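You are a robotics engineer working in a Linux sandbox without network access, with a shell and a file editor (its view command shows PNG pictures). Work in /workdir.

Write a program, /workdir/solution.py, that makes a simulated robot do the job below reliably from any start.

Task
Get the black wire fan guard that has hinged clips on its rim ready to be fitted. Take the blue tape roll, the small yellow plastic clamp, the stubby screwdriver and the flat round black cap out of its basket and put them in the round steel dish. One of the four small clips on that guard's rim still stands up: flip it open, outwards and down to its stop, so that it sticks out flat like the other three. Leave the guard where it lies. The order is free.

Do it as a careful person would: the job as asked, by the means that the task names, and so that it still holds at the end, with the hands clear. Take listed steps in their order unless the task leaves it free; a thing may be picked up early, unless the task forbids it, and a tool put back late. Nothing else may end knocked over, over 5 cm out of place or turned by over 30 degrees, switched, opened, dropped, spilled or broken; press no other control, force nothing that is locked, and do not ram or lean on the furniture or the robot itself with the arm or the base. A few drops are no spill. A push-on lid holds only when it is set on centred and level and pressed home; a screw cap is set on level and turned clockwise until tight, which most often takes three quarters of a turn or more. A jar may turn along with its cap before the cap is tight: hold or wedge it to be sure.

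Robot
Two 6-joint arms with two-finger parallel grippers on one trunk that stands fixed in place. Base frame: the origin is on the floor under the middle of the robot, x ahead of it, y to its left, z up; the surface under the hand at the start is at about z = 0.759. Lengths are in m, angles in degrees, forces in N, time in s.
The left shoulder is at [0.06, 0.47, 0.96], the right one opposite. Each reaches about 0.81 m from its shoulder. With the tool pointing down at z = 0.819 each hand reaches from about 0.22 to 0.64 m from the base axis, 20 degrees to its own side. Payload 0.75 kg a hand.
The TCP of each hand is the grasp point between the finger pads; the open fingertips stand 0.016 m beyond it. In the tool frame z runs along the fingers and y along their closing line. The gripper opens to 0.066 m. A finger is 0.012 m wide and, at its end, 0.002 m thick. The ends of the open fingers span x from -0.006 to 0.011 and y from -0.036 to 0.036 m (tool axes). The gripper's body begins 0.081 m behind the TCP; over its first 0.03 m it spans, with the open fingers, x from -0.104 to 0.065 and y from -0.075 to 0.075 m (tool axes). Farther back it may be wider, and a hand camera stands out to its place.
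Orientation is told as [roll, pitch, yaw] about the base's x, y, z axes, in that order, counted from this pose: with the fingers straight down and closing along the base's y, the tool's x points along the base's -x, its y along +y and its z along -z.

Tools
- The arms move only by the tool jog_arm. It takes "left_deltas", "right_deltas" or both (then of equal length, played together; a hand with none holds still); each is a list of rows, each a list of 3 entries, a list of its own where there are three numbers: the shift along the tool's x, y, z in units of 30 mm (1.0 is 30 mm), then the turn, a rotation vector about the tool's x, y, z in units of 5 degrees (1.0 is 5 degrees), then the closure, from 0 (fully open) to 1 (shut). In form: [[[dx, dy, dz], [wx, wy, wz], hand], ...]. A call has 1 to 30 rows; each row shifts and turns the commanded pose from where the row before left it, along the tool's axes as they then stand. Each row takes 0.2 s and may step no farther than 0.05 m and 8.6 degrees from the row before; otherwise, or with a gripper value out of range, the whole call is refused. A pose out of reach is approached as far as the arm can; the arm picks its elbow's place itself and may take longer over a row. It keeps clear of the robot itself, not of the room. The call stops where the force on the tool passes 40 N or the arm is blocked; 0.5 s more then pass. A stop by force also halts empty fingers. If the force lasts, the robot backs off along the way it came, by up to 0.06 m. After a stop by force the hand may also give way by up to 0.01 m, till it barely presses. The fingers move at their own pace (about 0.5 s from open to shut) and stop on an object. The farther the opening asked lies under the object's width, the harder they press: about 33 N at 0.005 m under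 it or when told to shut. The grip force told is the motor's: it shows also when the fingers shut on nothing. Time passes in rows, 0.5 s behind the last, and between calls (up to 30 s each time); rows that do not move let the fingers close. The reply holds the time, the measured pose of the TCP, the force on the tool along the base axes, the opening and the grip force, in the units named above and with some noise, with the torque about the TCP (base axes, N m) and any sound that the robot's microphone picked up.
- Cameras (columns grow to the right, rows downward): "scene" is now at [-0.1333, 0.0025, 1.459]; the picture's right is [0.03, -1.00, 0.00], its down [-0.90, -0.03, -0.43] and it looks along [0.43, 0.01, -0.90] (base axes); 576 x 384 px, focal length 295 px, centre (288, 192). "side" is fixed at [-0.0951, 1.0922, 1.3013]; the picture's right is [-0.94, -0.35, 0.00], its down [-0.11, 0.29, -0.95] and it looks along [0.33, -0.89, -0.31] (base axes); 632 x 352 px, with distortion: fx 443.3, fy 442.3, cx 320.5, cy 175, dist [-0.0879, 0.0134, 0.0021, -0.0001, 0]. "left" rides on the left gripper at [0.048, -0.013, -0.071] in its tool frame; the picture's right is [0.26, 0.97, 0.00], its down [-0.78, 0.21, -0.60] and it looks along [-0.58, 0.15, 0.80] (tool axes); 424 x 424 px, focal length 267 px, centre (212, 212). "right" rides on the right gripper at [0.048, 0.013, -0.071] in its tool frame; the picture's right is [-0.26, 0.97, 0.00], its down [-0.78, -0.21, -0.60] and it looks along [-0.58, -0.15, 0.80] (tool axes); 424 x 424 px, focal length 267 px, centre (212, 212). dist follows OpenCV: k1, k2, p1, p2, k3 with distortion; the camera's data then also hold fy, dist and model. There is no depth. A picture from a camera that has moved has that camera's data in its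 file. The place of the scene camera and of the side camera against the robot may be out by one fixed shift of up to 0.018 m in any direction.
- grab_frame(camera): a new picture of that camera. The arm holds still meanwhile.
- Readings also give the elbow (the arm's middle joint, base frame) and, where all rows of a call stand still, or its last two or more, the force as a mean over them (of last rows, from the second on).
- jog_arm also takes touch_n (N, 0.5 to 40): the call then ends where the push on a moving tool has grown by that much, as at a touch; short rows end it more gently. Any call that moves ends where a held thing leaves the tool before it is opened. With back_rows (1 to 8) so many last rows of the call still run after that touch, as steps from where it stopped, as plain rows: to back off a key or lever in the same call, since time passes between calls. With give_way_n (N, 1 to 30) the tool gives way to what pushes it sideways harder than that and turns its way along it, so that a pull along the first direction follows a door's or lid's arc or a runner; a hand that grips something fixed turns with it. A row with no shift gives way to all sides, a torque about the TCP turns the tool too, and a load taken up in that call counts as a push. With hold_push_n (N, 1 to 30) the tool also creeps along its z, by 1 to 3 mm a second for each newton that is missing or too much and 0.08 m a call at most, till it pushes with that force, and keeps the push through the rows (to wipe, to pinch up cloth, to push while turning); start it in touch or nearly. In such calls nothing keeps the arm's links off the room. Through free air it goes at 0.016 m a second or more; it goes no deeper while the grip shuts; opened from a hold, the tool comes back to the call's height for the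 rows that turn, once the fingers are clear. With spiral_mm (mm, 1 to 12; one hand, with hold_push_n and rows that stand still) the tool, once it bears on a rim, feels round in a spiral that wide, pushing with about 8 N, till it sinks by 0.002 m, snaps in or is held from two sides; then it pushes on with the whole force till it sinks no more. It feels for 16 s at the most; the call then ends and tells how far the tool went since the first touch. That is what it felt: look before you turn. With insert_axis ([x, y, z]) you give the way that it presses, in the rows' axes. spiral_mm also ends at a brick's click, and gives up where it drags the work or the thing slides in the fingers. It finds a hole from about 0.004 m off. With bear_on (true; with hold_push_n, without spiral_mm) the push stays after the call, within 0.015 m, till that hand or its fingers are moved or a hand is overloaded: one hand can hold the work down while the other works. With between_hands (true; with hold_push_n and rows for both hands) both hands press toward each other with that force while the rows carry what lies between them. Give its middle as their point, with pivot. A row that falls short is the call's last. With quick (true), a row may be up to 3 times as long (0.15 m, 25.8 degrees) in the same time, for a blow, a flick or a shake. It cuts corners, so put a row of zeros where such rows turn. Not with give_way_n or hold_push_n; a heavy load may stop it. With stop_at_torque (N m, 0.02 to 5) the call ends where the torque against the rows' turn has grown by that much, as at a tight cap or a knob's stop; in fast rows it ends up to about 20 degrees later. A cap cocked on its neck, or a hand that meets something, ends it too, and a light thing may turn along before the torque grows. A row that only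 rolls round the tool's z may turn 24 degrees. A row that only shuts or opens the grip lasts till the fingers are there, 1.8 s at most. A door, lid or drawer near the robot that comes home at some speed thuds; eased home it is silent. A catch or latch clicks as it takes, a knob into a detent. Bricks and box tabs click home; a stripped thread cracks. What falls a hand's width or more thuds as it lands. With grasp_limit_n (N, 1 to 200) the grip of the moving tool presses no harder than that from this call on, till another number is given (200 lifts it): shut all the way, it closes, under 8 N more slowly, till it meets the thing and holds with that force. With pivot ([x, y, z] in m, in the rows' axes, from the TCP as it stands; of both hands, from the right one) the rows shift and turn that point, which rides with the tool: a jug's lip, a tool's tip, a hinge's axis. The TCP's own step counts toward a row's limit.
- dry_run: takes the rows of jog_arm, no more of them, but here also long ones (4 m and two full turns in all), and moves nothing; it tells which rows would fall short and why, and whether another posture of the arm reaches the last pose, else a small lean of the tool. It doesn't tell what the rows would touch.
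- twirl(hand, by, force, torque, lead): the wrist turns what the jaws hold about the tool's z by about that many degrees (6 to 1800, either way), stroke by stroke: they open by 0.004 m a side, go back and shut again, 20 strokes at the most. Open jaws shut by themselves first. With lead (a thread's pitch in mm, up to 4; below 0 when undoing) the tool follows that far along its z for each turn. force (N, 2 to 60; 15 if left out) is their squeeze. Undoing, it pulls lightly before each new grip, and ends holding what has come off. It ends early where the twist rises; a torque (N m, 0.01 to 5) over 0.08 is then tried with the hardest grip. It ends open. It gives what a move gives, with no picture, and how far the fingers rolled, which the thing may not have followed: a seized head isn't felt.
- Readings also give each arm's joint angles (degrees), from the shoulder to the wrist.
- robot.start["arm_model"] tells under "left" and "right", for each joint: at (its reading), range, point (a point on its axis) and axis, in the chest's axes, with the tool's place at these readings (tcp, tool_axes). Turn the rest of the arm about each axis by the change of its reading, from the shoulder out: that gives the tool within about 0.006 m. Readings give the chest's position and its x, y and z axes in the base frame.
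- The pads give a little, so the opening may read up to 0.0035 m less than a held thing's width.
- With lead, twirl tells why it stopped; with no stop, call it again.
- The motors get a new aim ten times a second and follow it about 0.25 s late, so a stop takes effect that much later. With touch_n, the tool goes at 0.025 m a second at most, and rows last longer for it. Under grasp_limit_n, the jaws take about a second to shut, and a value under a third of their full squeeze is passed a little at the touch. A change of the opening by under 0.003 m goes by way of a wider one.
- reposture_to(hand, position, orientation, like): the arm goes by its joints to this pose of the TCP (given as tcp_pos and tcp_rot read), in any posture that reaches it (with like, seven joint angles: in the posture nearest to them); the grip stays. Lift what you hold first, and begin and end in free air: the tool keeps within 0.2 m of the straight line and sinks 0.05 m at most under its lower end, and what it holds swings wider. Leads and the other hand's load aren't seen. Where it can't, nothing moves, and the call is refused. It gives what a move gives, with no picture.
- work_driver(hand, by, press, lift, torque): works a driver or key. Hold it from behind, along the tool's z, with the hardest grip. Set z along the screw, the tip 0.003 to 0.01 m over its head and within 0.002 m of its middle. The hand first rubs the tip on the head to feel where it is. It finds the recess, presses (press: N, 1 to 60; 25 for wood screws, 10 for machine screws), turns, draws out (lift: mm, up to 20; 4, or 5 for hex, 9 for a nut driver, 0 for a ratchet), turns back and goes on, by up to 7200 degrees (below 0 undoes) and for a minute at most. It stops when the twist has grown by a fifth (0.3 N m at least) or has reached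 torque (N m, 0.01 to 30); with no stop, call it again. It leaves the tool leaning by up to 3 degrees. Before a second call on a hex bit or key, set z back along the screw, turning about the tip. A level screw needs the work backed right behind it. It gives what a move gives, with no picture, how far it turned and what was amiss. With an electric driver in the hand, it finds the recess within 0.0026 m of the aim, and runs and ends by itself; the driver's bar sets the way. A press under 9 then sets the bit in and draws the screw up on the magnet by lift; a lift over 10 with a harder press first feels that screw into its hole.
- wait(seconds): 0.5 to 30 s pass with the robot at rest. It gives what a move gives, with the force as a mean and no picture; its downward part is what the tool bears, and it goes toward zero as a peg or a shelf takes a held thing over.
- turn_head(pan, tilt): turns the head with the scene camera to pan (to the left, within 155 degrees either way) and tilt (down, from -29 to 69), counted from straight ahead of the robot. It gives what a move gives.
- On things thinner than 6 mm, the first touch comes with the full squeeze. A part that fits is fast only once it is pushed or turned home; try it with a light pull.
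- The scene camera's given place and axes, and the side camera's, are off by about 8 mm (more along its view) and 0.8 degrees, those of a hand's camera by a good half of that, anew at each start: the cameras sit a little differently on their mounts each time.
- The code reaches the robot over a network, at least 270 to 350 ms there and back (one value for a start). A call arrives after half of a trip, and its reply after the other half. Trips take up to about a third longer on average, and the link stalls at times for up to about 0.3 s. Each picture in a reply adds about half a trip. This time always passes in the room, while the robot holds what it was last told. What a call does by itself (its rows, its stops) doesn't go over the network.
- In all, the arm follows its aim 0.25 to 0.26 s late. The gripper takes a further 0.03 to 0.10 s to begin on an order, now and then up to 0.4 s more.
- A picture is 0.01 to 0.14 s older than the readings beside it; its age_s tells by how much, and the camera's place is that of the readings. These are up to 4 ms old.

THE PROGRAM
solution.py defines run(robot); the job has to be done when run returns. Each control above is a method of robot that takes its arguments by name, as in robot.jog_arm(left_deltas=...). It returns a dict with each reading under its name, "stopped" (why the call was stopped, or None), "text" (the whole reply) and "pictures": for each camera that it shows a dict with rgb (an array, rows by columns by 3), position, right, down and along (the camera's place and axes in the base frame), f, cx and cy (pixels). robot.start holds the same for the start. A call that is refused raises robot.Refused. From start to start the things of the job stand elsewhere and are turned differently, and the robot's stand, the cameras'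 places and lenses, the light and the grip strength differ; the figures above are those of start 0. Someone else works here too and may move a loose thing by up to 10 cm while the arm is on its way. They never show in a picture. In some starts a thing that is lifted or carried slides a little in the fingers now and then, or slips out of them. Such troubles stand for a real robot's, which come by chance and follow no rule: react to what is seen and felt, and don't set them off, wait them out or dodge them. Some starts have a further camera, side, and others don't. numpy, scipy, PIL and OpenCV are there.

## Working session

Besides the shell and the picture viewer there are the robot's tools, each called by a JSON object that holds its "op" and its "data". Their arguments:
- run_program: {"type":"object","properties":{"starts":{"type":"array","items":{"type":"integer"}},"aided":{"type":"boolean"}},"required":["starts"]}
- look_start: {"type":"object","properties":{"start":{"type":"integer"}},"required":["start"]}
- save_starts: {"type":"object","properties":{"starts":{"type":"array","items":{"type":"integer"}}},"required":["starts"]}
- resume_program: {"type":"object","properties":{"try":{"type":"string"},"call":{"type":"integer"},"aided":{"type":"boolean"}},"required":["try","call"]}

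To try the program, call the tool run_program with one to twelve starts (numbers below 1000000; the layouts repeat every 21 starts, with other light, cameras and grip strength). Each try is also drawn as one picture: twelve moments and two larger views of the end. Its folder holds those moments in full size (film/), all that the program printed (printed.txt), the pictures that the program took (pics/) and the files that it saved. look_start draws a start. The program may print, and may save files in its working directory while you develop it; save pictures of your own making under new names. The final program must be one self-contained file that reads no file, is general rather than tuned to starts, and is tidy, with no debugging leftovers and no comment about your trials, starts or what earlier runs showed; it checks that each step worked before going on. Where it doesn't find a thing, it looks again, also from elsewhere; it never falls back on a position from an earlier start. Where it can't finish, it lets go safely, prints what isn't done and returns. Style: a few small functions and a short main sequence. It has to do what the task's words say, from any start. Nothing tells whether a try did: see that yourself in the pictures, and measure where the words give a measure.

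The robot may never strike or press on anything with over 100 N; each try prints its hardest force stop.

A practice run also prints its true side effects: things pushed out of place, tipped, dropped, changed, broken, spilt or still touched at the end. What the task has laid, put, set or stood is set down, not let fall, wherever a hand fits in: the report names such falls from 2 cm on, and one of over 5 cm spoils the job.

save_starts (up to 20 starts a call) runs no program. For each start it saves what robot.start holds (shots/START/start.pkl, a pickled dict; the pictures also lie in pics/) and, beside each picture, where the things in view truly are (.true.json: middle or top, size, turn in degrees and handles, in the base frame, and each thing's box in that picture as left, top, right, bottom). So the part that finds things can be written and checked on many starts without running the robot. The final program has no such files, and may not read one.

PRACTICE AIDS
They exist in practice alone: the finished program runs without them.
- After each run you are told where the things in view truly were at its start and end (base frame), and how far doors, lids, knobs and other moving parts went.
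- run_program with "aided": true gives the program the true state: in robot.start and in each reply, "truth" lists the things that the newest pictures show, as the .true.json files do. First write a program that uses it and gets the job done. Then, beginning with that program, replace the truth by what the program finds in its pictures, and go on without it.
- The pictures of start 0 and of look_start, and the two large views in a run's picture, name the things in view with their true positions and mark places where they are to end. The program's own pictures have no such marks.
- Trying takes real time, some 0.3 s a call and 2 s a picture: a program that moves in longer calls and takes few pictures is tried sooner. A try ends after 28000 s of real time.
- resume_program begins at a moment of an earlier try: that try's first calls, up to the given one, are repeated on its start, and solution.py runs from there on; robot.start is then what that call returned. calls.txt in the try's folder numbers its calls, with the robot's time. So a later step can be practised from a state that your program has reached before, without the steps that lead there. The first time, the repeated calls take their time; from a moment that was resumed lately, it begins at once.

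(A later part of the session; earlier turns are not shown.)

```bash
cd /workdir; cat build.sh; wc -l src/*; cat src/a_head.py src/b_arm.py
```

```text
#!/bin/bash
cd /workdir; cat src/[a-z]_*.py > solution.py; [ "$1" = final ] || cat src/dev.py >> solution.py; python3 -c "import ast;ast.parse(open('solution.py').read())"; wc -l solution.py
  108 src/a_head.py
  138 src/b_arm.py
  211 src/c_view.py
   96 src/d_things.py
   67 src/dev.py
  163 src/e_bench.py
   57 src/exp1.py
   19 src/exp2.py
   31 src/exp3.py
   24 src/exp4.py
  301 src/f_job.py
 1215 total
"""Empty the fan guard's basket into the steel dish and flip its standing clip open.

The head camera gives a map of the bench. The readings of a hand are some degrees off, so each arm
calibrates itself: its camera against its own fingertips, and its wrist against the rings of the guard.
A thing that no single arm can take all the way is set down on the bench for the other arm.

A pose is (x, y, z, yaw, lean) of the fingertips' middle; a spot is (x, y, yaw) of a thing.
"""
import cv2
import numpy as np
from scipy import ndimage
from scipy.optimize import least_squares
from scipy.spatial.transform import Rotation

TABLE = 0.759
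UP = np.array([0.0, 0.0, 1.0])
RISE = np.array([0.0, 0.0, 1.0, 0.0, 0.0])

# The arm and its gripper, in tool axes.
JOINTS = [0, 1, 3, 4, 5, 6]
LAG = np.radians([[0.2, 1.6, 0.4, -0.1, 0.15, 0.25], [-0.1, -0.55, -0.35, -0.3, -0.2, 0.0]])  # going down, up
REACH, WRIST = 0.575, 0.2155
OPEN = 0.066
TIP = np.array([0.0027, 0.0, 0.0155])
FINGER = [(0.0, -0.005, 0.005, 0.002), (0.02, -0.0085, 0.0093, 0.0095), (0.04, -0.012, 0.014, 0.018),
          (0.05, -0.014, 0.021, 0.022), (0.07, -0.017, 0.024, 0.028)]  # way up, from x, to x, thickness
CAMERA = np.array([[x, y, -0.078] for x in (0.03, 0.066) for y in (-0.03, 0.0, 0.03)])
BODY = np.array([[x, y, -0.0965] for x in np.linspace(-0.107, 0.062, 5) for y in np.linspace(-0.075, 0.075, 5)
                 if abs(x + 0.0225) > 0.08 or abs(y) > 0.07])
GRIPS = [(flip, lean) for flip in (0.0, np.pi) for lean in (0.0, 0.2, 0.4)]
APPROACH, LET_GO = 0.018, 0.007  # opening beyond a thing's width

# The guard: rings of (radius, height, width, whether a wire or an edge), and (radius, height) profiles.
RIM_R, RIM_Z = 0.130, TABLE + 0.043
RINGS = [(RIM_R, RIM_Z, 0.0045, True), (0.1001, TABLE + 0.0094, 0.0025, True), (0.0233, TABLE + 0.002, 0.003, False)]
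BASKET = np.transpose([(0.047, TABLE + 0.004), (0.1, TABLE + 0.009), (0.12, TABLE + 0.018), (RIM_R, RIM_Z)])
CLIPS, PINS = np.array([0, 90, 170, 244]), np.array([39, 218])  # degrees round the rim from one of the clips
CLIP = np.linspace((0.005, 0.012), (0.007, 0.026), 6)  # a standing clip, outward and up from its hinge

DISH_R, DISH_Z, DISH_FLOOR_R, DISH_FLOOR_Z = 0.0755, TABLE + 0.042, 0.064, TABLE + 0.014


class Trouble(Exception):
    """A step did not work."""


# ---------------------------------------------------------------- geometry

def turn(axis, angle):
    return cv2.Rodrigues(np.asarray(axis, float) * angle)[0]


def turn_between(first, second):
    """The rotation vector, in base axes, that takes the first orientation to the second."""
    return Rotation.from_matrix(second @ first.T).as_rotvec()


def heading(angle):
    return np.stack([np.cos(angle), np.sin(angle)], -1)


def bearing(vector):
    return np.arctan2(vector[..., 1], vector[..., 0])


def wrap(angle):
    return (angle + np.pi) % (2 * np.pi) - np.pi


def apart(first, second):
    return np.hypot(first[..., 0] - second[..., 0], first[..., 1] - second[..., 1])


def at(place, *more):
    """The place's x and y followed by further coordinates."""
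    return np.stack(np.broadcast_arrays(place[..., 0], place[..., 1], *more), -1)


def raised(poses, z):
    return at(poses, z, poses[..., 3], poses[..., 4])


def angles(count):
    return np.arange(count) * 2 * np.pi / count


def grid(half, cell):
    line = np.arange(-round(half / cell), round(half / cell) + 1) * cell
    return np.stack(np.meshgrid(line, line, indexing="ij"), -1)


def attitude(yaw, lean):
    """Tool axes with the fingers down, leaning toward the yaw; they close level and across it."""
    ahead, cos, sin = at(heading(yaw), 0.0), np.cos(lean)[..., None], np.sin(lean)[..., None]
    return np.stack([-cos * ahead - sin * UP, np.cross(UP, ahead), sin * ahead - cos * UP], -1)


def carried(poses, points):
    """Where points of the tool are at these poses."""
    return poses[..., None, :3] + points @ attitude(poses[..., 3], poses[..., 4]).swapaxes(-1, -2)


def finger_shape(side, gap):
    """Corners of a finger's cross sections."""
    return np.array([[[x, side * (gap / 2 + y), -up] for x in (back, front) for y in (0, thick)]
                     for up, back, front, thick in FINGER])


# ---------------------------------------------------------------- arms

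class Arm:
    """An arm that is steered by its joints' angles, making up for their offsets and their friction."""

    def __init__(self, robot, side):
        model = robot.start["arm_model"][side]
        chest = np.array(robot.start["chest position"])
        self.robot, self.side, sign = robot, side, 1 if side == "left" else -1
        self.zero = np.radians(model["at"])[JOINTS]
        self.range = np.radians(model["range"])[JOINTS]
        self.points = np.array(model["point"])[JOINTS] + chest
        self.axes = np.array([model["axis"][j] / np.linalg.norm(model["axis"][j]) for j in JOINTS])
        self.tool = Rotation.from_matrix(np.transpose(model["tool_axes"])).as_matrix()
        self.tip = np.array(model["tcp"]) + chest + self.tool @ TIP
        self.shoulder = self.points[1]
        self.home = at(self.shoulder + [0.22, 0.05 * sign, 0], TABLE + 0.22, 0.0, 0.0)
        self.lens = np.array([0.0481, -0.0125 * sign, -0.0712]) - TIP
        self.lens_axes = Rotation.from_matrix(np.transpose([[0.256 * sign, 0.9667, 0.0],
                                                            [-0.7757, 0.2054 * sign, -0.5968],
                                                            [-0.5769, 0.1527 * sign, 0.8024]])).as_matrix()
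        self.error = np.zeros(5)  # offsets of two wrist joints, and the shift into the map
        self.guard_views = None  # the views that it was calibrated with
        self.way = np.zeros(6, int)  # 1 where the joint last went up
        self.opening = OPEN
        self.read(robot.start)
        self.command = self.joints

    def forward(self, joints, error=np.zeros(5)):
        """Place, axes and Jacobian of the fingertips at these readings."""
        axes, shift, lines = np.eye(3), error[2:], []
        for axis, point, angle in zip(self.axes, self.points, joints - self.zero + np.r_[0, 0, 0, error[:2], 0]):
            lines.append((axes @ axis, axes @ point + shift))
            joint = turn(axis, angle)
            shift, axes = shift + axes @ (point - joint @ point), axes @ joint
        tip = axes @ self.tip + shift
        spins, points = np.array(lines).transpose(1, 0, 2)
        return tip, axes @ self.tool, np.vstack([np.cross(spins, tip - points).T, spins.T])

    def inverse(self, place, axes, joints, error=np.zeros(5)):
        """The joint angles for a place and axes of the fingertips, and how far they miss."""
        for _ in range(60):
            tip, tool, jacobian = self.forward(joints, error)
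            miss = np.r_[place - tip, turn_between(tool, axes)]
            if np.abs(miss).max() < 2e-5:
                break
            step = np.linalg.solve(jacobian.T @ jacobian + 1e-4 * np.eye(6), jacobian.T @ miss)
            joints = np.clip(joints + np.clip(step, -0.3, 0.3), *self.range.T)
        return joints, np.abs(miss).max()

    def read(self, reply):
        axes = Rotation.from_euler("xyz", reply[self.side + "_tcp_rot"], degrees=True).as_matrix() * [-1, 1, -1]
        rough = np.radians(reply[self.side + "_joint angles"])[JOINTS]
        self.joints = self.inverse(reply[self.side + "_tcp_pos"] + axes @ TIP, axes, rough)[0]
        self.gap, self.push = reply[self.side + "_finger_gap"], reply[self.side + "_ft_force"][2]

    def unwound(self, pose):
        """The pose with its yaw within half a turn of the arm's own direction."""
        ahead = bearing(pose[:3] - self.shoulder)
        return np.r_[pose[:3], ahead + wrap(pose[3] - ahead), pose[4]]

    def pose(self):
        tip, axes, _ = self.forward(self.joints, self.error)
        return self.unwound(np.r_[tip, bearing(-axes[:, 0]), np.arcsin(-axes[2, 0])])

    def strain(self, poses):
        """A cost that rises steeply toward the ends of the reach and of the wrist's roll."""
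        wrist = carried(poses, np.array([[0.0, 0.0, -WRIST]]))[..., 0, :] - self.shoulder - self.error[2:]
        roll = np.abs(wrap(poses[..., 3] - bearing(wrist)))
        return (np.exp((np.linalg.norm(wrist, axis=-1) - REACH) / 0.005) + np.exp((roll - 2.3) / 0.1)
                + 0.15 * roll + 8 * poses[..., 4] ** 2)

    def play(self, commands, rest):
        """Run through these commanded joint angles, then stand still for some rows."""
        closure = float(np.clip(1 - self.opening / OPEN, 0, 1))
        poses = [self.forward(joints)[:2] for joints in [self.command] + commands]
        rows = []
        for (place, axes), (goal, goal_axes) in zip(poses, poses[1:]):
            shift = axes.T @ (goal - goal_axes @ TIP - place + axes @ TIP)
            spin = np.degrees(axes.T @ turn_between(axes, goal_axes))
            parts = int(max(np.linalg.norm(shift) / 0.049, np.linalg.norm(spin) / 8.5)) + 1
            for part in range(parts):
                step = Rotation.from_rotvec(-spin * part / parts, degrees=True).apply(shift / parts)
                rows.append([(step / 0.03).tolist(), (spin / parts / 5).tolist(), closure])
        rows += [[[0, 0, 0], [0, 0, 0], closure]] * rest
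        for first in range(0, len(rows), 30):
            reply = self.robot.jog_arm(**{self.side + "_deltas": rows[first:first + 30]})
            self.read(reply)
            if reply["stopped"]:
                self.command = self.joints
                raise Trouble(f"the {self.side} arm stopped: {reply['stopped']}")
        self.command = commands[-1] if commands else self.command

    def move(self, path, step=0.03, free=True):
        """Go along straight lines through the poses; what a free move misses is made up for in the next."""
        joints, way, commands, pose = self.joints, self.way, [], self.pose()
        for goal in map(self.unwound, path):
            count = int(max(np.linalg.norm((goal - pose)[:3]) / step, np.linalg.norm((goal - pose)[3:]) / 0.125)) + 1
            for pose in np.linspace(pose, goal, count + 1)[1:]:
                after, miss = self.inverse(pose[:3], attitude(*pose[3:]), joints, self.error)
                if miss > 0.002:
                    raise Trouble(f"a pose is out of the {self.side} arm's reach")
                way = np.where(np.abs(after - joints) > 3e-4, after > joints, way).astype(int)
                joints = after
                commands.append(joints - LAG[way, range(6)])
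        self.way = way
        self.play(commands, 1)
        if free:
            self.command = self.command + 0.8 * (self.joints - joints)

    def lower(self, pose, beyond, hang=0.0):
        """Go down in steps till something is touched, at most so far beyond the pose; tells the height left."""
        clear, friction = max(0.036, hang + 0.004), np.inf
        self.move([pose + clear * RISE], step=0.012)
        for height in (0.059, 0.047, 0.035, 0.022, 0.01, 0.004, 0.0, -0.004, -0.008, -0.012):
            if -beyond <= height < clear - 0.01:
                self.move([pose + height * RISE], step=0.006, free=False)
                left, friction = self.pose()[2] - pose[2], min(friction, self.push)
                if left - height > (0.003 if self.push > friction + 2 else 0.006):
                    self.move([pose + left * RISE], free=False)
                    break
        return left

    def lift(self, z):
        pose = self.pose()
        self.move([pose + max(z - pose[2], 0) * RISE], step=0.015)

    def grip(self, opening):
        self.opening = min(opening, OPEN)
        self.play([], 2)

    def holds(self):
        return self.opening == 0 and self.gap > 0.003

    def look(self):
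        return View(self.robot.grab_frame(camera=self.side)["pictures"][self.side], self)
```

```bash
cd /workdir; cat src/c_view.py
```

```text
# ---------------------------------------------------------------- pictures

class View:
    """A picture and its camera's pose; that of a hand's camera follows the arm's calibration."""

    def __init__(self, picture, arm=None):
        self.rgb = self.whole = picture["rgb"].astype(np.float32)
        paleness = self.rgb.min(2)
        self.white = self.rgb[paleness >= np.percentile(paleness, 85)].mean(0)
        self.focal, self.middle = picture["f"], np.array([picture["cx"], picture["cy"]]) - 0.5
        self.place = np.array(picture["position"])
        self.axes = np.transpose([picture["right"], picture["down"], picture["along"]])
        if arm:
            self.arm, self.joints, self.gap = arm, arm.joints, arm.gap
            self.hide_fingers()

    def aim(self, error):
        self.tip, self.tool, _ = self.arm.forward(self.joints, error)
        self.place, self.axes = self.tip + self.tool @ self.arm.lens, self.tool @ self.arm.lens_axes

    def hide_fingers(self):
        self.aim(self.arm.error)
        mask = np.zeros(self.whole.shape[:2], np.uint8)
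        for side in (1, -1):
            sections = self.project(self.tip + finger_shape(side, self.gap) @ self.tool.T).round().astype(np.int32)
            for pair in zip(sections, sections[1:]):
                cv2.fillConvexPoly(mask, cv2.convexHull(np.vstack(pair)), 1)
        self.rgb = np.where(cv2.dilate(mask, np.ones((7, 7), np.uint8))[..., None], np.nan, self.whole)

    def project(self, points):
        local = (points - self.place) @ self.axes
        return self.middle + self.focal * local[..., :2] / np.maximum(local[..., 2:], 0.005)

    def sample(self, pixels):
        """The colours at these pixels as shares of white, not a number where nothing is seen."""
        flat = pixels.reshape(len(pixels), -1, 2).astype(np.float32)
        colours = cv2.remap(self.rgb, flat, None, cv2.INTER_LINEAR, borderValue=(np.nan,) * 3)
        return colours.reshape(pixels.shape[:-1] + (3,)) / self.white

    def plan(self, centre, z, half, cell):
        """The level plane at this height as seen from above: the cells' places and colours."""
        places = centre[:2] + grid(half, cell)
        return places, self.sample(self.project(at(places, z)))


def shade(colours):
    return np.log(colours.mean(-1) + 0.05)


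def ramp(value, low, high):
    return np.clip((value - low) / (high - low), 0, 1)


def correlate(feature, pattern):
    return cv2.filter2D(np.nan_to_num(feature).astype(np.float32), -1, pattern.astype(np.float32),
                        borderType=cv2.BORDER_CONSTANT)


def peak(places, score, allowed):
    """The best allowed place and its score."""
    score = np.where(allowed, score, -1)
    return places[np.unravel_index(score.argmax(), score.shape)], float(score.max())


def band(offsets, radius, width):
    return np.exp(-((np.linalg.norm(offsets, axis=-1) - radius) / width) ** 2)


def calibrate_lens(arm, views):
    """Find where the camera sits from the outline of the open fingertips."""
    image = np.sqrt(cv2.GaussianBlur(np.mean([view.whole for view in views], (0, 3)), (0, 0), 1.0))
    outline = np.array([[0.0093, 0.0423, -0.02], [0.0048, 0.0345, 0], [0.0048, 0.033, 0],
                        [-0.0048, 0.033, 0], [-0.0085, 0.033, -0.02]])
    share = np.linspace(0.1, 0.9, 8)[:, None, None]
    for half, cell in ((0.015, 0.0012), (0.0016, 0.0004), (0.0004, 0.0002)):
        line = grid(half, cell)[:, 0, 0]
        trials = arm.lens + np.stack(np.meshgrid(line, line, line), -1).reshape(-1, 3)
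        contrast = 0
        for side in (1, -1):
            local = (outline[:, None] * [1, side, 1] - trials) @ arm.lens_axes
            pixels = views[0].middle + views[0].focal * local[..., :2] / local[..., 2:]
            for first in (0, 2, 3):
                edge = pixels[first + 1] - pixels[first]
                outward = edge[:, ::-1] * [-side, side] / np.linalg.norm(edge, axis=1, keepdims=True)
                for way in (1, -1):
                    spots = pixels[first] + share * edge + 1.5 * way * outward
                    contrast += way * ndimage.map_coordinates(image, spots.T[::-1], order=1).sum(1)
        arm.lens = trials[np.argmax(contrast)]
    for view in views:
        view.hide_fingers()


def trace_ring(view, centre, ring, reach):
    """Look across a circle for its image: its points, the pixels where they are seen, and the normals there."""
    radius, z, width, is_wire = ring
    count = int(40 + 900 * radius)
    points = at(centre + radius * heading(angles(count)), z)
    pixels = view.project(points)
    along = np.roll(pixels, -1, 0) - np.roll(pixels, 1, 0)
    along /= np.linalg.norm(along, axis=1, keepdims=True) + 1e-9
    normal = along[:, ::-1] * [-1, 1]
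    scale = view.focal / np.maximum((points - view.place) @ view.axes[:, 2], 0.03)
    offsets = np.arange(-int(6 * reach / width) - 8, int(6 * reach / width) + 9) * width / 6
    sideways = np.linspace(-0.002, 0.002, 7)[:, None] * along[:, None, None]
    spots = offsets[:, None, None] * normal[:, None, None] + sideways
    profile = view.sample(pixels[:, None, None] + scale[:, None, None, None] * spots).mean(2)
    profile = shade(profile) if is_wire else 3 * np.sqrt(profile.mean(-1))

    def mean(*steps):
        return np.mean([np.roll(profile, -step, 1) for step in steps], 0)[:, 7:-7]

    if is_wire:
        response = np.minimum(mean(-7, -6, -5), mean(5, 6, 7)) - mean(-2, -1, 0, 1, 2)
    else:
        response = mean(-1, -2, -3) - mean(1, 2, 3)
    offsets, best = offsets[7:-7], np.nan_to_num(response).argmax(1)
    height = response[np.arange(count), best]
    near = np.abs(np.arange(len(offsets)) - best[:, None]) <= 4
    weights = np.where(near, np.maximum(response - 0.6 * height[:, None], 0), 0)
    found = (height > 0.1) & np.isfinite(weights).all(1) & (best > 0) & (best < len(offsets) - 1)
    offset = (weights[found] * offsets).sum(1) / weights[found].sum(1)
    return points[found], pixels[found] + (offset * scale[found])[:, None] * normal[found], normal[found]


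def fit_rings(views, centre, before, doubt):
    """The arm's error that lays the guard's rings on their images, and how many points agree."""
    def misses(trial):
        parts = []
        for view, (points, pixels, normals) in zip(views, traces):
            view.aim(trial)
            parts.append(((view.project(points) - pixels) * normals).sum(1) / max(0.6, 200 * reach))
        miss = np.concatenate(parts)
        return np.r_[(trial - before) / doubt, np.sign(miss) * np.sqrt(np.log1p(miss ** 2))]

    error = before
    for reach, rings in ((0.012, RINGS[:1]), (0.006, RINGS[:1]), (0.006, RINGS), (0.003, RINGS), (0.002, RINGS)):
        traces = []
        for view in views:
            view.aim(error)
            traces.append([np.concatenate(part) for part in zip(*(trace_ring(view, centre, ring, reach) for ring in rings))])
        error = least_squares(misses, error, x_scale=[0.005, 0.005, 0.001, 0.001, 0.001], max_nfev=20).x
    return error, int((np.abs(misses(error)[len(error):]) < 1).sum())


def calibrate_wrist(views, guard):
    """The arm's error, and how many points agree: the wrist offsets that make the rim roundest are refined."""
    guesses = []
    for offsets in grid(0.18, 0.06).reshape(-1, 2):
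        for view in views:
            view.aim(np.r_[offsets, 0, 0, 0])
        places, scores = zip(*(spot_guard(view, guard, 0.1) for view in views))
        guesses.append((sum(scores), np.r_[offsets, guard - places[np.argmax(scores)], 0]))
    fits = []
    for _, error in sorted(guesses, key=lambda guess: guess[0])[-3:]:
        for _ in range(2):
            error, agree = fit_rings(views, guard, error, [0.03, 0.03, 0.05, 0.05, 0.005])
        fits.append((error, agree))
    return max(fits, key=lambda fit: fit[1])


def spot_guard(view, near, half):
    """The guard's rim is a thin dark circle."""
    places, colours = view.plan(near, RIM_Z, half + 0.15, 0.002)
    level = shade(colours)
    wire = cv2.morphologyEx(np.nan_to_num(level, nan=-3.0), cv2.MORPH_BLACKHAT, np.ones((7, 7), np.uint8))
    rim, outer, inner = (band(grid(0.15, 0.002), RIM_R + more, 0.003) for more in (0, 0.012, -0.012))
    score = correlate(np.minimum(wire, 1.2) * np.isfinite(level), (rim - (outer + inner) / 2) / rim.sum())
    return peak(places, score, apart(places, near) < half)


def spot_dish(view, near, half, cell):
    """The dish's rim and floor are circles of edges that face its centre; the score is per length in sight."""
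    offsets, score = grid(0.085, cell), 0
    for radius, z, weight in ((DISH_R, DISH_Z, 0.6), (DISH_FLOOR_R, DISH_FLOOR_Z, 0.4)):
        places, colours = view.plan(near, z, half + 0.085, cell)
        down, across = np.gradient(cv2.GaussianBlur(shade(colours), (5, 5), 0.8))
        edges = np.nan_to_num(down + 1j * across) ** 2
        edges /= np.abs(edges) + 0.03 ** 2
        ring = band(offsets, radius, 0.001 + cell)
        spokes = ring * np.exp(2j * bearing(offsets))
        seen = np.maximum(correlate(np.isfinite(down + across), ring), 0.3 * ring.sum())
        score += weight * (correlate(edges.real, spokes.real) + correlate(edges.imag, spokes.imag)) / seen
    return peak(places, score, apart(places, near) < half)


def clip_marks(view, centre, swing):
    """For each degree round the guard, how much darker it is along a clip at this swing than beside it."""
    outward, up = (CLIP @ turn(UP, np.radians(swing))[:2, :2]).T
    points = at(centre + (RIM_R + outward)[:, None] * heading(angles(360))[:, None], RIM_Z + up)
    level = view.sample(view.project(points)).mean(-1)
    beside = np.minimum(np.roll(level, 7, 0), np.roll(level, -7, 0))
    marks = np.nan_to_num(((beside - level) / (beside + level + 0.05)).mean(1))
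    return ndimage.uniform_filter1d(marks, 3, mode="wrap")


def find_clips(view, centre):
    """The clips' angles, from the uneven spacing of what sticks out of the rim; the least flat one comes first."""
    flat = ndimage.maximum_filter1d(clip_marks(view, centre, 90), 3, mode="wrap").clip(0)
    clips = (CLIPS + np.argmax(sum(np.roll(flat, -offset) ** 0.5 for offset in np.r_[CLIPS, PINS]))) % 360
    return np.radians(clips[np.argsort(flat[clips])])


def measure_clip(view, centre, near):
    """The angle and the swing, in degrees from upright, of the clip near an angle, and how well it shows."""
    degrees, swings = round(np.degrees(near)) + np.arange(-7, 8), np.arange(0, 106, 15)
    marks = np.array([clip_marks(view, centre, swing)[degrees % 360] for swing in swings])
    marks *= 1 + swings[:, None] / 600  # a flat clip shows less
    row, column = np.unravel_index(marks.argmax(), marks.shape)
    return np.radians(degrees[column]), swings[row], marks.max()
```

```bash
cd /workdir; cat src/f_job.py
```

```text
# ---------------------------------------------------------------- the job

def clip_arc(guard, angle, yaw, lean):
    """Poses that lead the fingertips round a clip's hinge, from inside the rim to below its outside."""
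    up, outward = np.vstack([0.02 * heading(np.radians([-45, -20, 5, 30, 55, 80])), [-0.009, 0.02]]).T
    return at(guard + (RIM_R + outward)[:, None] * heading(angle), RIM_Z + up + 0.004 * np.sin(lean), yaw, lean)


def clip_outlook(guard, angle, yaw, lean):
    """A pose from which the camera sees a clip from along the rim and a little inside it."""
    yaw = yaw + 0.35 * wrap(angle - yaw)
    return at(guard + RIM_R * heading(angle) - (0.015 + 0.05 * lean) * heading(yaw), RIM_Z + 0.055, yaw, lean)


class Job:
    def __init__(self, robot):
        self.robot, self.bench = robot, Bench()
        self.arms = [Arm(robot, side) for side in ("left", "right")]
        self.clip_is_open, self.clip_was_pushed, self.clip_tries, self.searches = False, False, 0, 0
        self.load = self.taken_from = None

    @property
    def level(self):
        """A height at which the fingertips pass over everything in the way."""
        return RIM_Z + (0.024 if self.clip_is_open else 0.05)

    def travel(self, arm, goal):
        """Go to a pose, on a way that bends back from clutter but keeps a load over the bench."""
        start, goal, detours = arm.pose(), arm.unwound(goal), np.arange(6)
        vias = (start + goal) / 2 - np.outer(detours, [0.03, 0, 0, 0, 0])
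        paths = np.concatenate([np.linspace(start, vias, 8), np.linspace(vias, goal, 8)])
        cost = arm.strain(paths) + self.bench.crowding(paths)
        cost += arm.holds() * shortfall(self.bench.look_up(self.bench.to_edge, paths), 0.03, 0.01)
        arm.move([vias[np.argmin(cost.mean(0) + 0.15 * detours)], goal])

    def park(self, arm):
        if apart(arm.pose(), arm.home) > 0.04:
            if self.bench.guard is None:
                arm.move([arm.home])
            else:
                self.travel(arm, arm.home)

    def use(self, arm):
        """Get the other arm out of the way and have this one calibrated."""
        for other in self.arms:
            if other is not arm:
                self.park(other)
        if arm.guard_views is None:
            self.calibrate(arm)
        return arm

    def nearest(self, place):
        return self.use(min(self.arms, key=lambda arm: apart(arm.shoulder, place)))

    def overlook(self, arm, target, z, swing=0.0):
        """Look at a place from this height, from as close as the arm gets."""
        yaw, backs = bearing(target[:2] - arm.shoulder[:2]) + swing, 0.3 * (z - RIM_Z) + np.arange(40) * 0.01
        poses = at(target[:2] - backs[:, None] * heading(yaw), z, yaw, 0.0)
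        self.travel(arm, poses[np.argmin(arm.strain(poses) + self.bench.crowding(poses) + 20 * backs)])
        return arm.look()

    def calibrate(self, arm):
        guard = self.bench.guard
        far = apart(arm.shoulder, guard) > REACH
        views = [self.overlook(arm, guard, z - 0.04 * far, swing / (1 + far)) for z, swing in ((0.96, -0.5), (0.94, 0.5))]
        calibrate_lens(arm, views)
        error, agree = calibrate_wrist(views, guard)
        if agree < 200:
            raise Trouble(f"the {arm.side} hand's camera does not make out the guard")
        arm.error, arm.guard_views = error, views

    def survey(self):
        """Find the guard, the dish and every thing anew."""
        bench, stored, dish = self.bench, self.bench.stored(), self.bench.dish
        for arm in self.arms:
            self.park(arm)
            arm.guard_views = None
        for pan, tilt in ((0, 58), (25, 58), (-25, 58), (0, 45)):
            self.robot.turn_head(pan=pan, tilt=tilt)
            overview = View(self.robot.grab_frame(camera="scene")["pictures"]["scene"])
            if bench.chart(overview):
                break
        else:
            raise Trouble("the guard and the dish are not in sight")
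        for thing in bench.things:
            thing.spot = thing.spot + at(bench.dish - dish, 0.0) if thing in stored else None
        self.inspect_dish()
        self.search(overview)

    def inspect_dish(self, latest=None):
        """Look into the dish and note where it is and what lies in it; thin things may be covered."""
        bench = self.bench
        view = self.overlook(self.nearest(bench.dish), bench.dish, 0.9)
        dish, score = spot_dish(view, bench.dish, 0.04, 0.001)
        if score < 0.2:
            raise Trouble("the dish is not where it was")
        bench.move_dish(dish)
        covered = any(not thing.is_thin for thing in bench.contents())
        for thing in bench.contents() + bench.missing():
            if not (covered and thing.is_thin and thing in bench.stored() and thing is not latest):
                thing.spot = thing.find(view, at(dish, 0.0), DISH_FLOOR_R, bench)

    def views_around(self, overview):
        """Views of the basket, of the whole bench, then of its parts; each with the middle and radius to search."""
        bench = self.bench
        middle = (bench.guard + bench.dish) / 2
        for view in self.nearest(bench.guard).guard_views:
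            yield view, bench.guard, 0.16
        yield overview, middle, 0.38
        parts = [middle + [0, side] for side in (0, 0.15, 0.3, -0.15, -0.3)]
        for target in [bench.guard, bench.dish] + parts:
            for swing in (0.7, -0.7):
                yield self.overlook(self.nearest(target), target, 0.93, swing), target, 0.16

    def search(self, overview):
        """Look for the things that have no spot; a doubtful find gets a close look."""
        bench = self.bench
        for view, middle, radius in self.views_around(overview):
            for thing in bench.missing()[::-1]:
                spot, likeness = thing.seek(view, at(middle, 0.0), radius, bench)
                if likeness > 0.62 and view is not overview:
                    thing.spot = spot
                elif likeness > 0.3:
                    thing.spot = thing.find(self.overlook(self.nearest(spot), spot, self.level + 0.02), spot, 0.05, bench)
            if not bench.missing():
                return
        self.searches += 1

    def check_clip(self, arm, angle, yaw, lean):
        """Look closely at a clip; tells whether it lies flat, and its exact angle."""
        guard = self.bench.guard
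        self.travel(arm, clip_outlook(guard, angle, yaw, lean))
        view = arm.look()
        error, agree = fit_rings([view], guard, arm.error, [0.005, 0.005, 0.01, 0.01, 0.001])
        angle, swing, mark = measure_clip(view, guard, angle)
        if agree < 30 or mark < 0.15:
            raise Trouble("the clip is not where it was")
        arm.error = error
        return swing >= 90, angle

    def push_clip(self, arm, angle, yaw, lean):
        """Push a clip outward and down with the shut fingers."""
        path = clip_arc(self.bench.guard, angle, yaw, lean)
        arm.opening = 0.0
        arm.move([raised(path[0], self.level), path[0] + 0.02 * RISE])
        arm.move([path[0] + 0.003 * RISE], step=0.01)
        arm.move(path[1:], step=0.004, free=False)
        arm.lift(self.level)
        arm.opening, self.clip_was_pushed = OPEN, True

    def open_clip(self):
        """Flip the clip that looked least flat, and go on round the rim till one is met that stood up."""
        guard = self.bench.guard
        self.clip_tries += 1
        for angle in self.bench.clips:
            ways = [(angle + np.pi / 2 + flip, lean) for flip, lean in GRIPS]
            poses = {way: np.vstack([clip_arc(guard, angle, *way), clip_outlook(guard, angle, *way)]) for way in ways}
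            costs = {(arm, *way): (arm.strain(poses[way]) + self.bench.crowding(poses[way])).max()
                     for arm in self.arms for way in ways}
            arm, yaw, lean = min(costs, key=costs.get)
            if costs[arm, yaw, lean] > 10:
                continue
            was_flat, angle = self.check_clip(self.use(arm), angle, yaw, lean)
            if not (was_flat and self.clip_was_pushed):
                self.push_clip(arm, angle, yaw, lean)
                if not self.check_clip(arm, angle, yaw, lean)[0]:
                    raise Trouble("the clip does not lie flat")
            if not was_flat:
                break
        self.clip_is_open = self.clip_was_pushed

    def locate(self, arm, thing, spot, grip):
        """Take a close look at a thing; tells whether it lies about where it was thought to."""
        pose = self.bench.hold(thing, spot, *grip)
        self.travel(arm, raised(pose - 0.03 * pose[4] * np.r_[2 * heading(pose[3]), 0, 0, 0], self.level + 0.004))
        thing.spot = thing.find(arm.look(), spot, 0.05, self.bench)
        if thing.spot is None:
            raise Trouble(f"the {thing.name} is not where it was")
        return apart(thing.discs(thing.spot), thing.discs(spot)).max() < 0.012

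    def take(self, arm, thing, grip):
        self.load, self.taken_from = thing, (thing.spot, grip)
        arm.opening = min(thing.width + (LET_GO if self.bench.in_dish(thing.spot) else APPROACH), OPEN)
        if arm.lower(self.bench.hold(thing, thing.spot, *grip), 0.012 * thing.is_thin) > 0.009:
            raise Trouble(f"the fingers do not get down beside the {thing.name}")
        arm.grip(0.0)
        thing.is_set_down = False
        if arm.holds():
            arm.lift(max(self.level, thing.carry_z))
        if not arm.holds():
            raise Trouble(f"the {thing.name} is not in the fingers")

    def carry(self, arm, spot, grip):
        """Bring the load over a spot, so high that it would hit nothing if it swivelled."""
        z = max(self.level, self.load.carry_z)
        if arm.pose()[2] < z - 0.01:
            arm.lift(z)
        self.travel(arm, raised(self.bench.hold(self.load, spot, *grip), z))

    def set_down(self, arm, spot, grip):
        """Lower the load onto a spot and tell the height left. A long one that stands on its tip is laid flat."""
        thing, pose = self.load, self.bench.hold(self.load, spot, *grip)
        left = arm.lower(pose, 0.012, thing.hang)
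        if left < 0.025 or thing.is_round or thing.is_thin:
            return left
        length = max(thing.length, left + 0.012)
        pitches = np.linspace(np.arcsin((left + 0.012) / length), 0.4, 6)
        path = pose + at(np.outer(length * (1 - np.cos(pitches)), heading(spot[2])), length * np.sin(pitches) - 0.016, 0, 0)
        arm.move([arm.pose() + 0.015 * RISE, path[0] + 0.02 * RISE], step=0.012)
        arm.move(path, step=0.005, free=False)
        return arm.lower(pose, 0.012)

    def put(self, arm, thing, spot, grip):
        bench = self.bench
        self.carry(arm, spot, grip)
        if bench.in_dish(spot):
            dish, score = spot_dish(arm.look(), bench.dish, 0.02, 0.001)
            if score < 0.18:
                raise Trouble("the dish is not where it was")
            spot = spot + at(dish - bench.dish, 0.0)
            bench.move_dish(dish)
        left = self.set_down(arm, spot, grip)
        if not arm.holds():
            raise Trouble(f"the {thing.name} has slipped out")
        if left > min(0.016 + 0.004 * thing.failures, 0.03):
            raise Trouble(f"the {thing.name} does not get down")
        self.let_go(arm)
        thing.spot, thing.is_set_down = spot, True

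    def let_go(self, arm):
        arm.grip(arm.gap + LET_GO)
        arm.lift(self.level + 0.004)
        arm.opening = OPEN

    def advance(self, thing):
        """Bring a thing into the dish, or to where the next leg of its way begins."""
        bench = self.bench
        arm, grip, start, goal = bench.plan(thing, self.arms)
        thing.failures += 1
        if self.locate(self.use(arm), thing, start, grip):
            self.take(arm, thing, grip)
            self.put(arm, thing, goal, grip)
            if bench.in_dish(goal):
                expected = {thing, *bench.stored()}
                self.inspect_dish(thing)
                if expected - set(bench.stored()):
                    raise Trouble("not everything that was put in the dish is seen to lie there")
        thing.failures -= 1

    def free_hands(self):
        """Put back what a hand still holds, and raise the hands."""
        for arm in self.arms:
            if arm.holds():
                self.carry(arm, *self.taken_from)
                self.set_down(arm, *self.taken_from)
            if arm.opening < OPEN or arm.pose()[2] < self.level - 0.01:
                self.let_go(arm)

    def step(self):
        """Do the next piece of work; tells whether there was any."""
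        bench = self.bench
        waiting = [thing for thing in bench.things if thing not in bench.stored() + bench.missing() and thing.failures < 8]
        if not self.clip_is_open and self.clip_tries < 4:
            self.open_clip()
        elif waiting:
            self.advance(waiting[0])
        elif bench.missing() and self.searches < 3:
            raise Trouble(f"the {bench.missing()[0].name} is not to be seen")
        else:
            return False
        return True

    def undone(self):
        left = [f"the {thing.name} is not laid in the dish" for thing in self.bench.things if thing not in self.bench.stored()]
        return left + ["the clip is not open"] * (not self.clip_is_open)


def attempt(robot, *steps):
    """Run steps till one goes wrong; tells whether none did."""
    try:
        for step in steps:
            step()
    except (Trouble, robot.Refused) as trouble:
        print("Trouble:", trouble)
        return False
    return True


def run(robot):
    job = Job(robot)

    def work():
        for _ in range(30):
            if not job.step():
                return

    for _ in range(14):
        if attempt(robot, job.free_hands, job.survey, work):
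            break
    attempt(robot, job.free_hands, lambda: [job.park(arm) for arm in job.arms])
    print("Not done: " + "; ".join(job.undone()) if job.undone() else "Done.")
```

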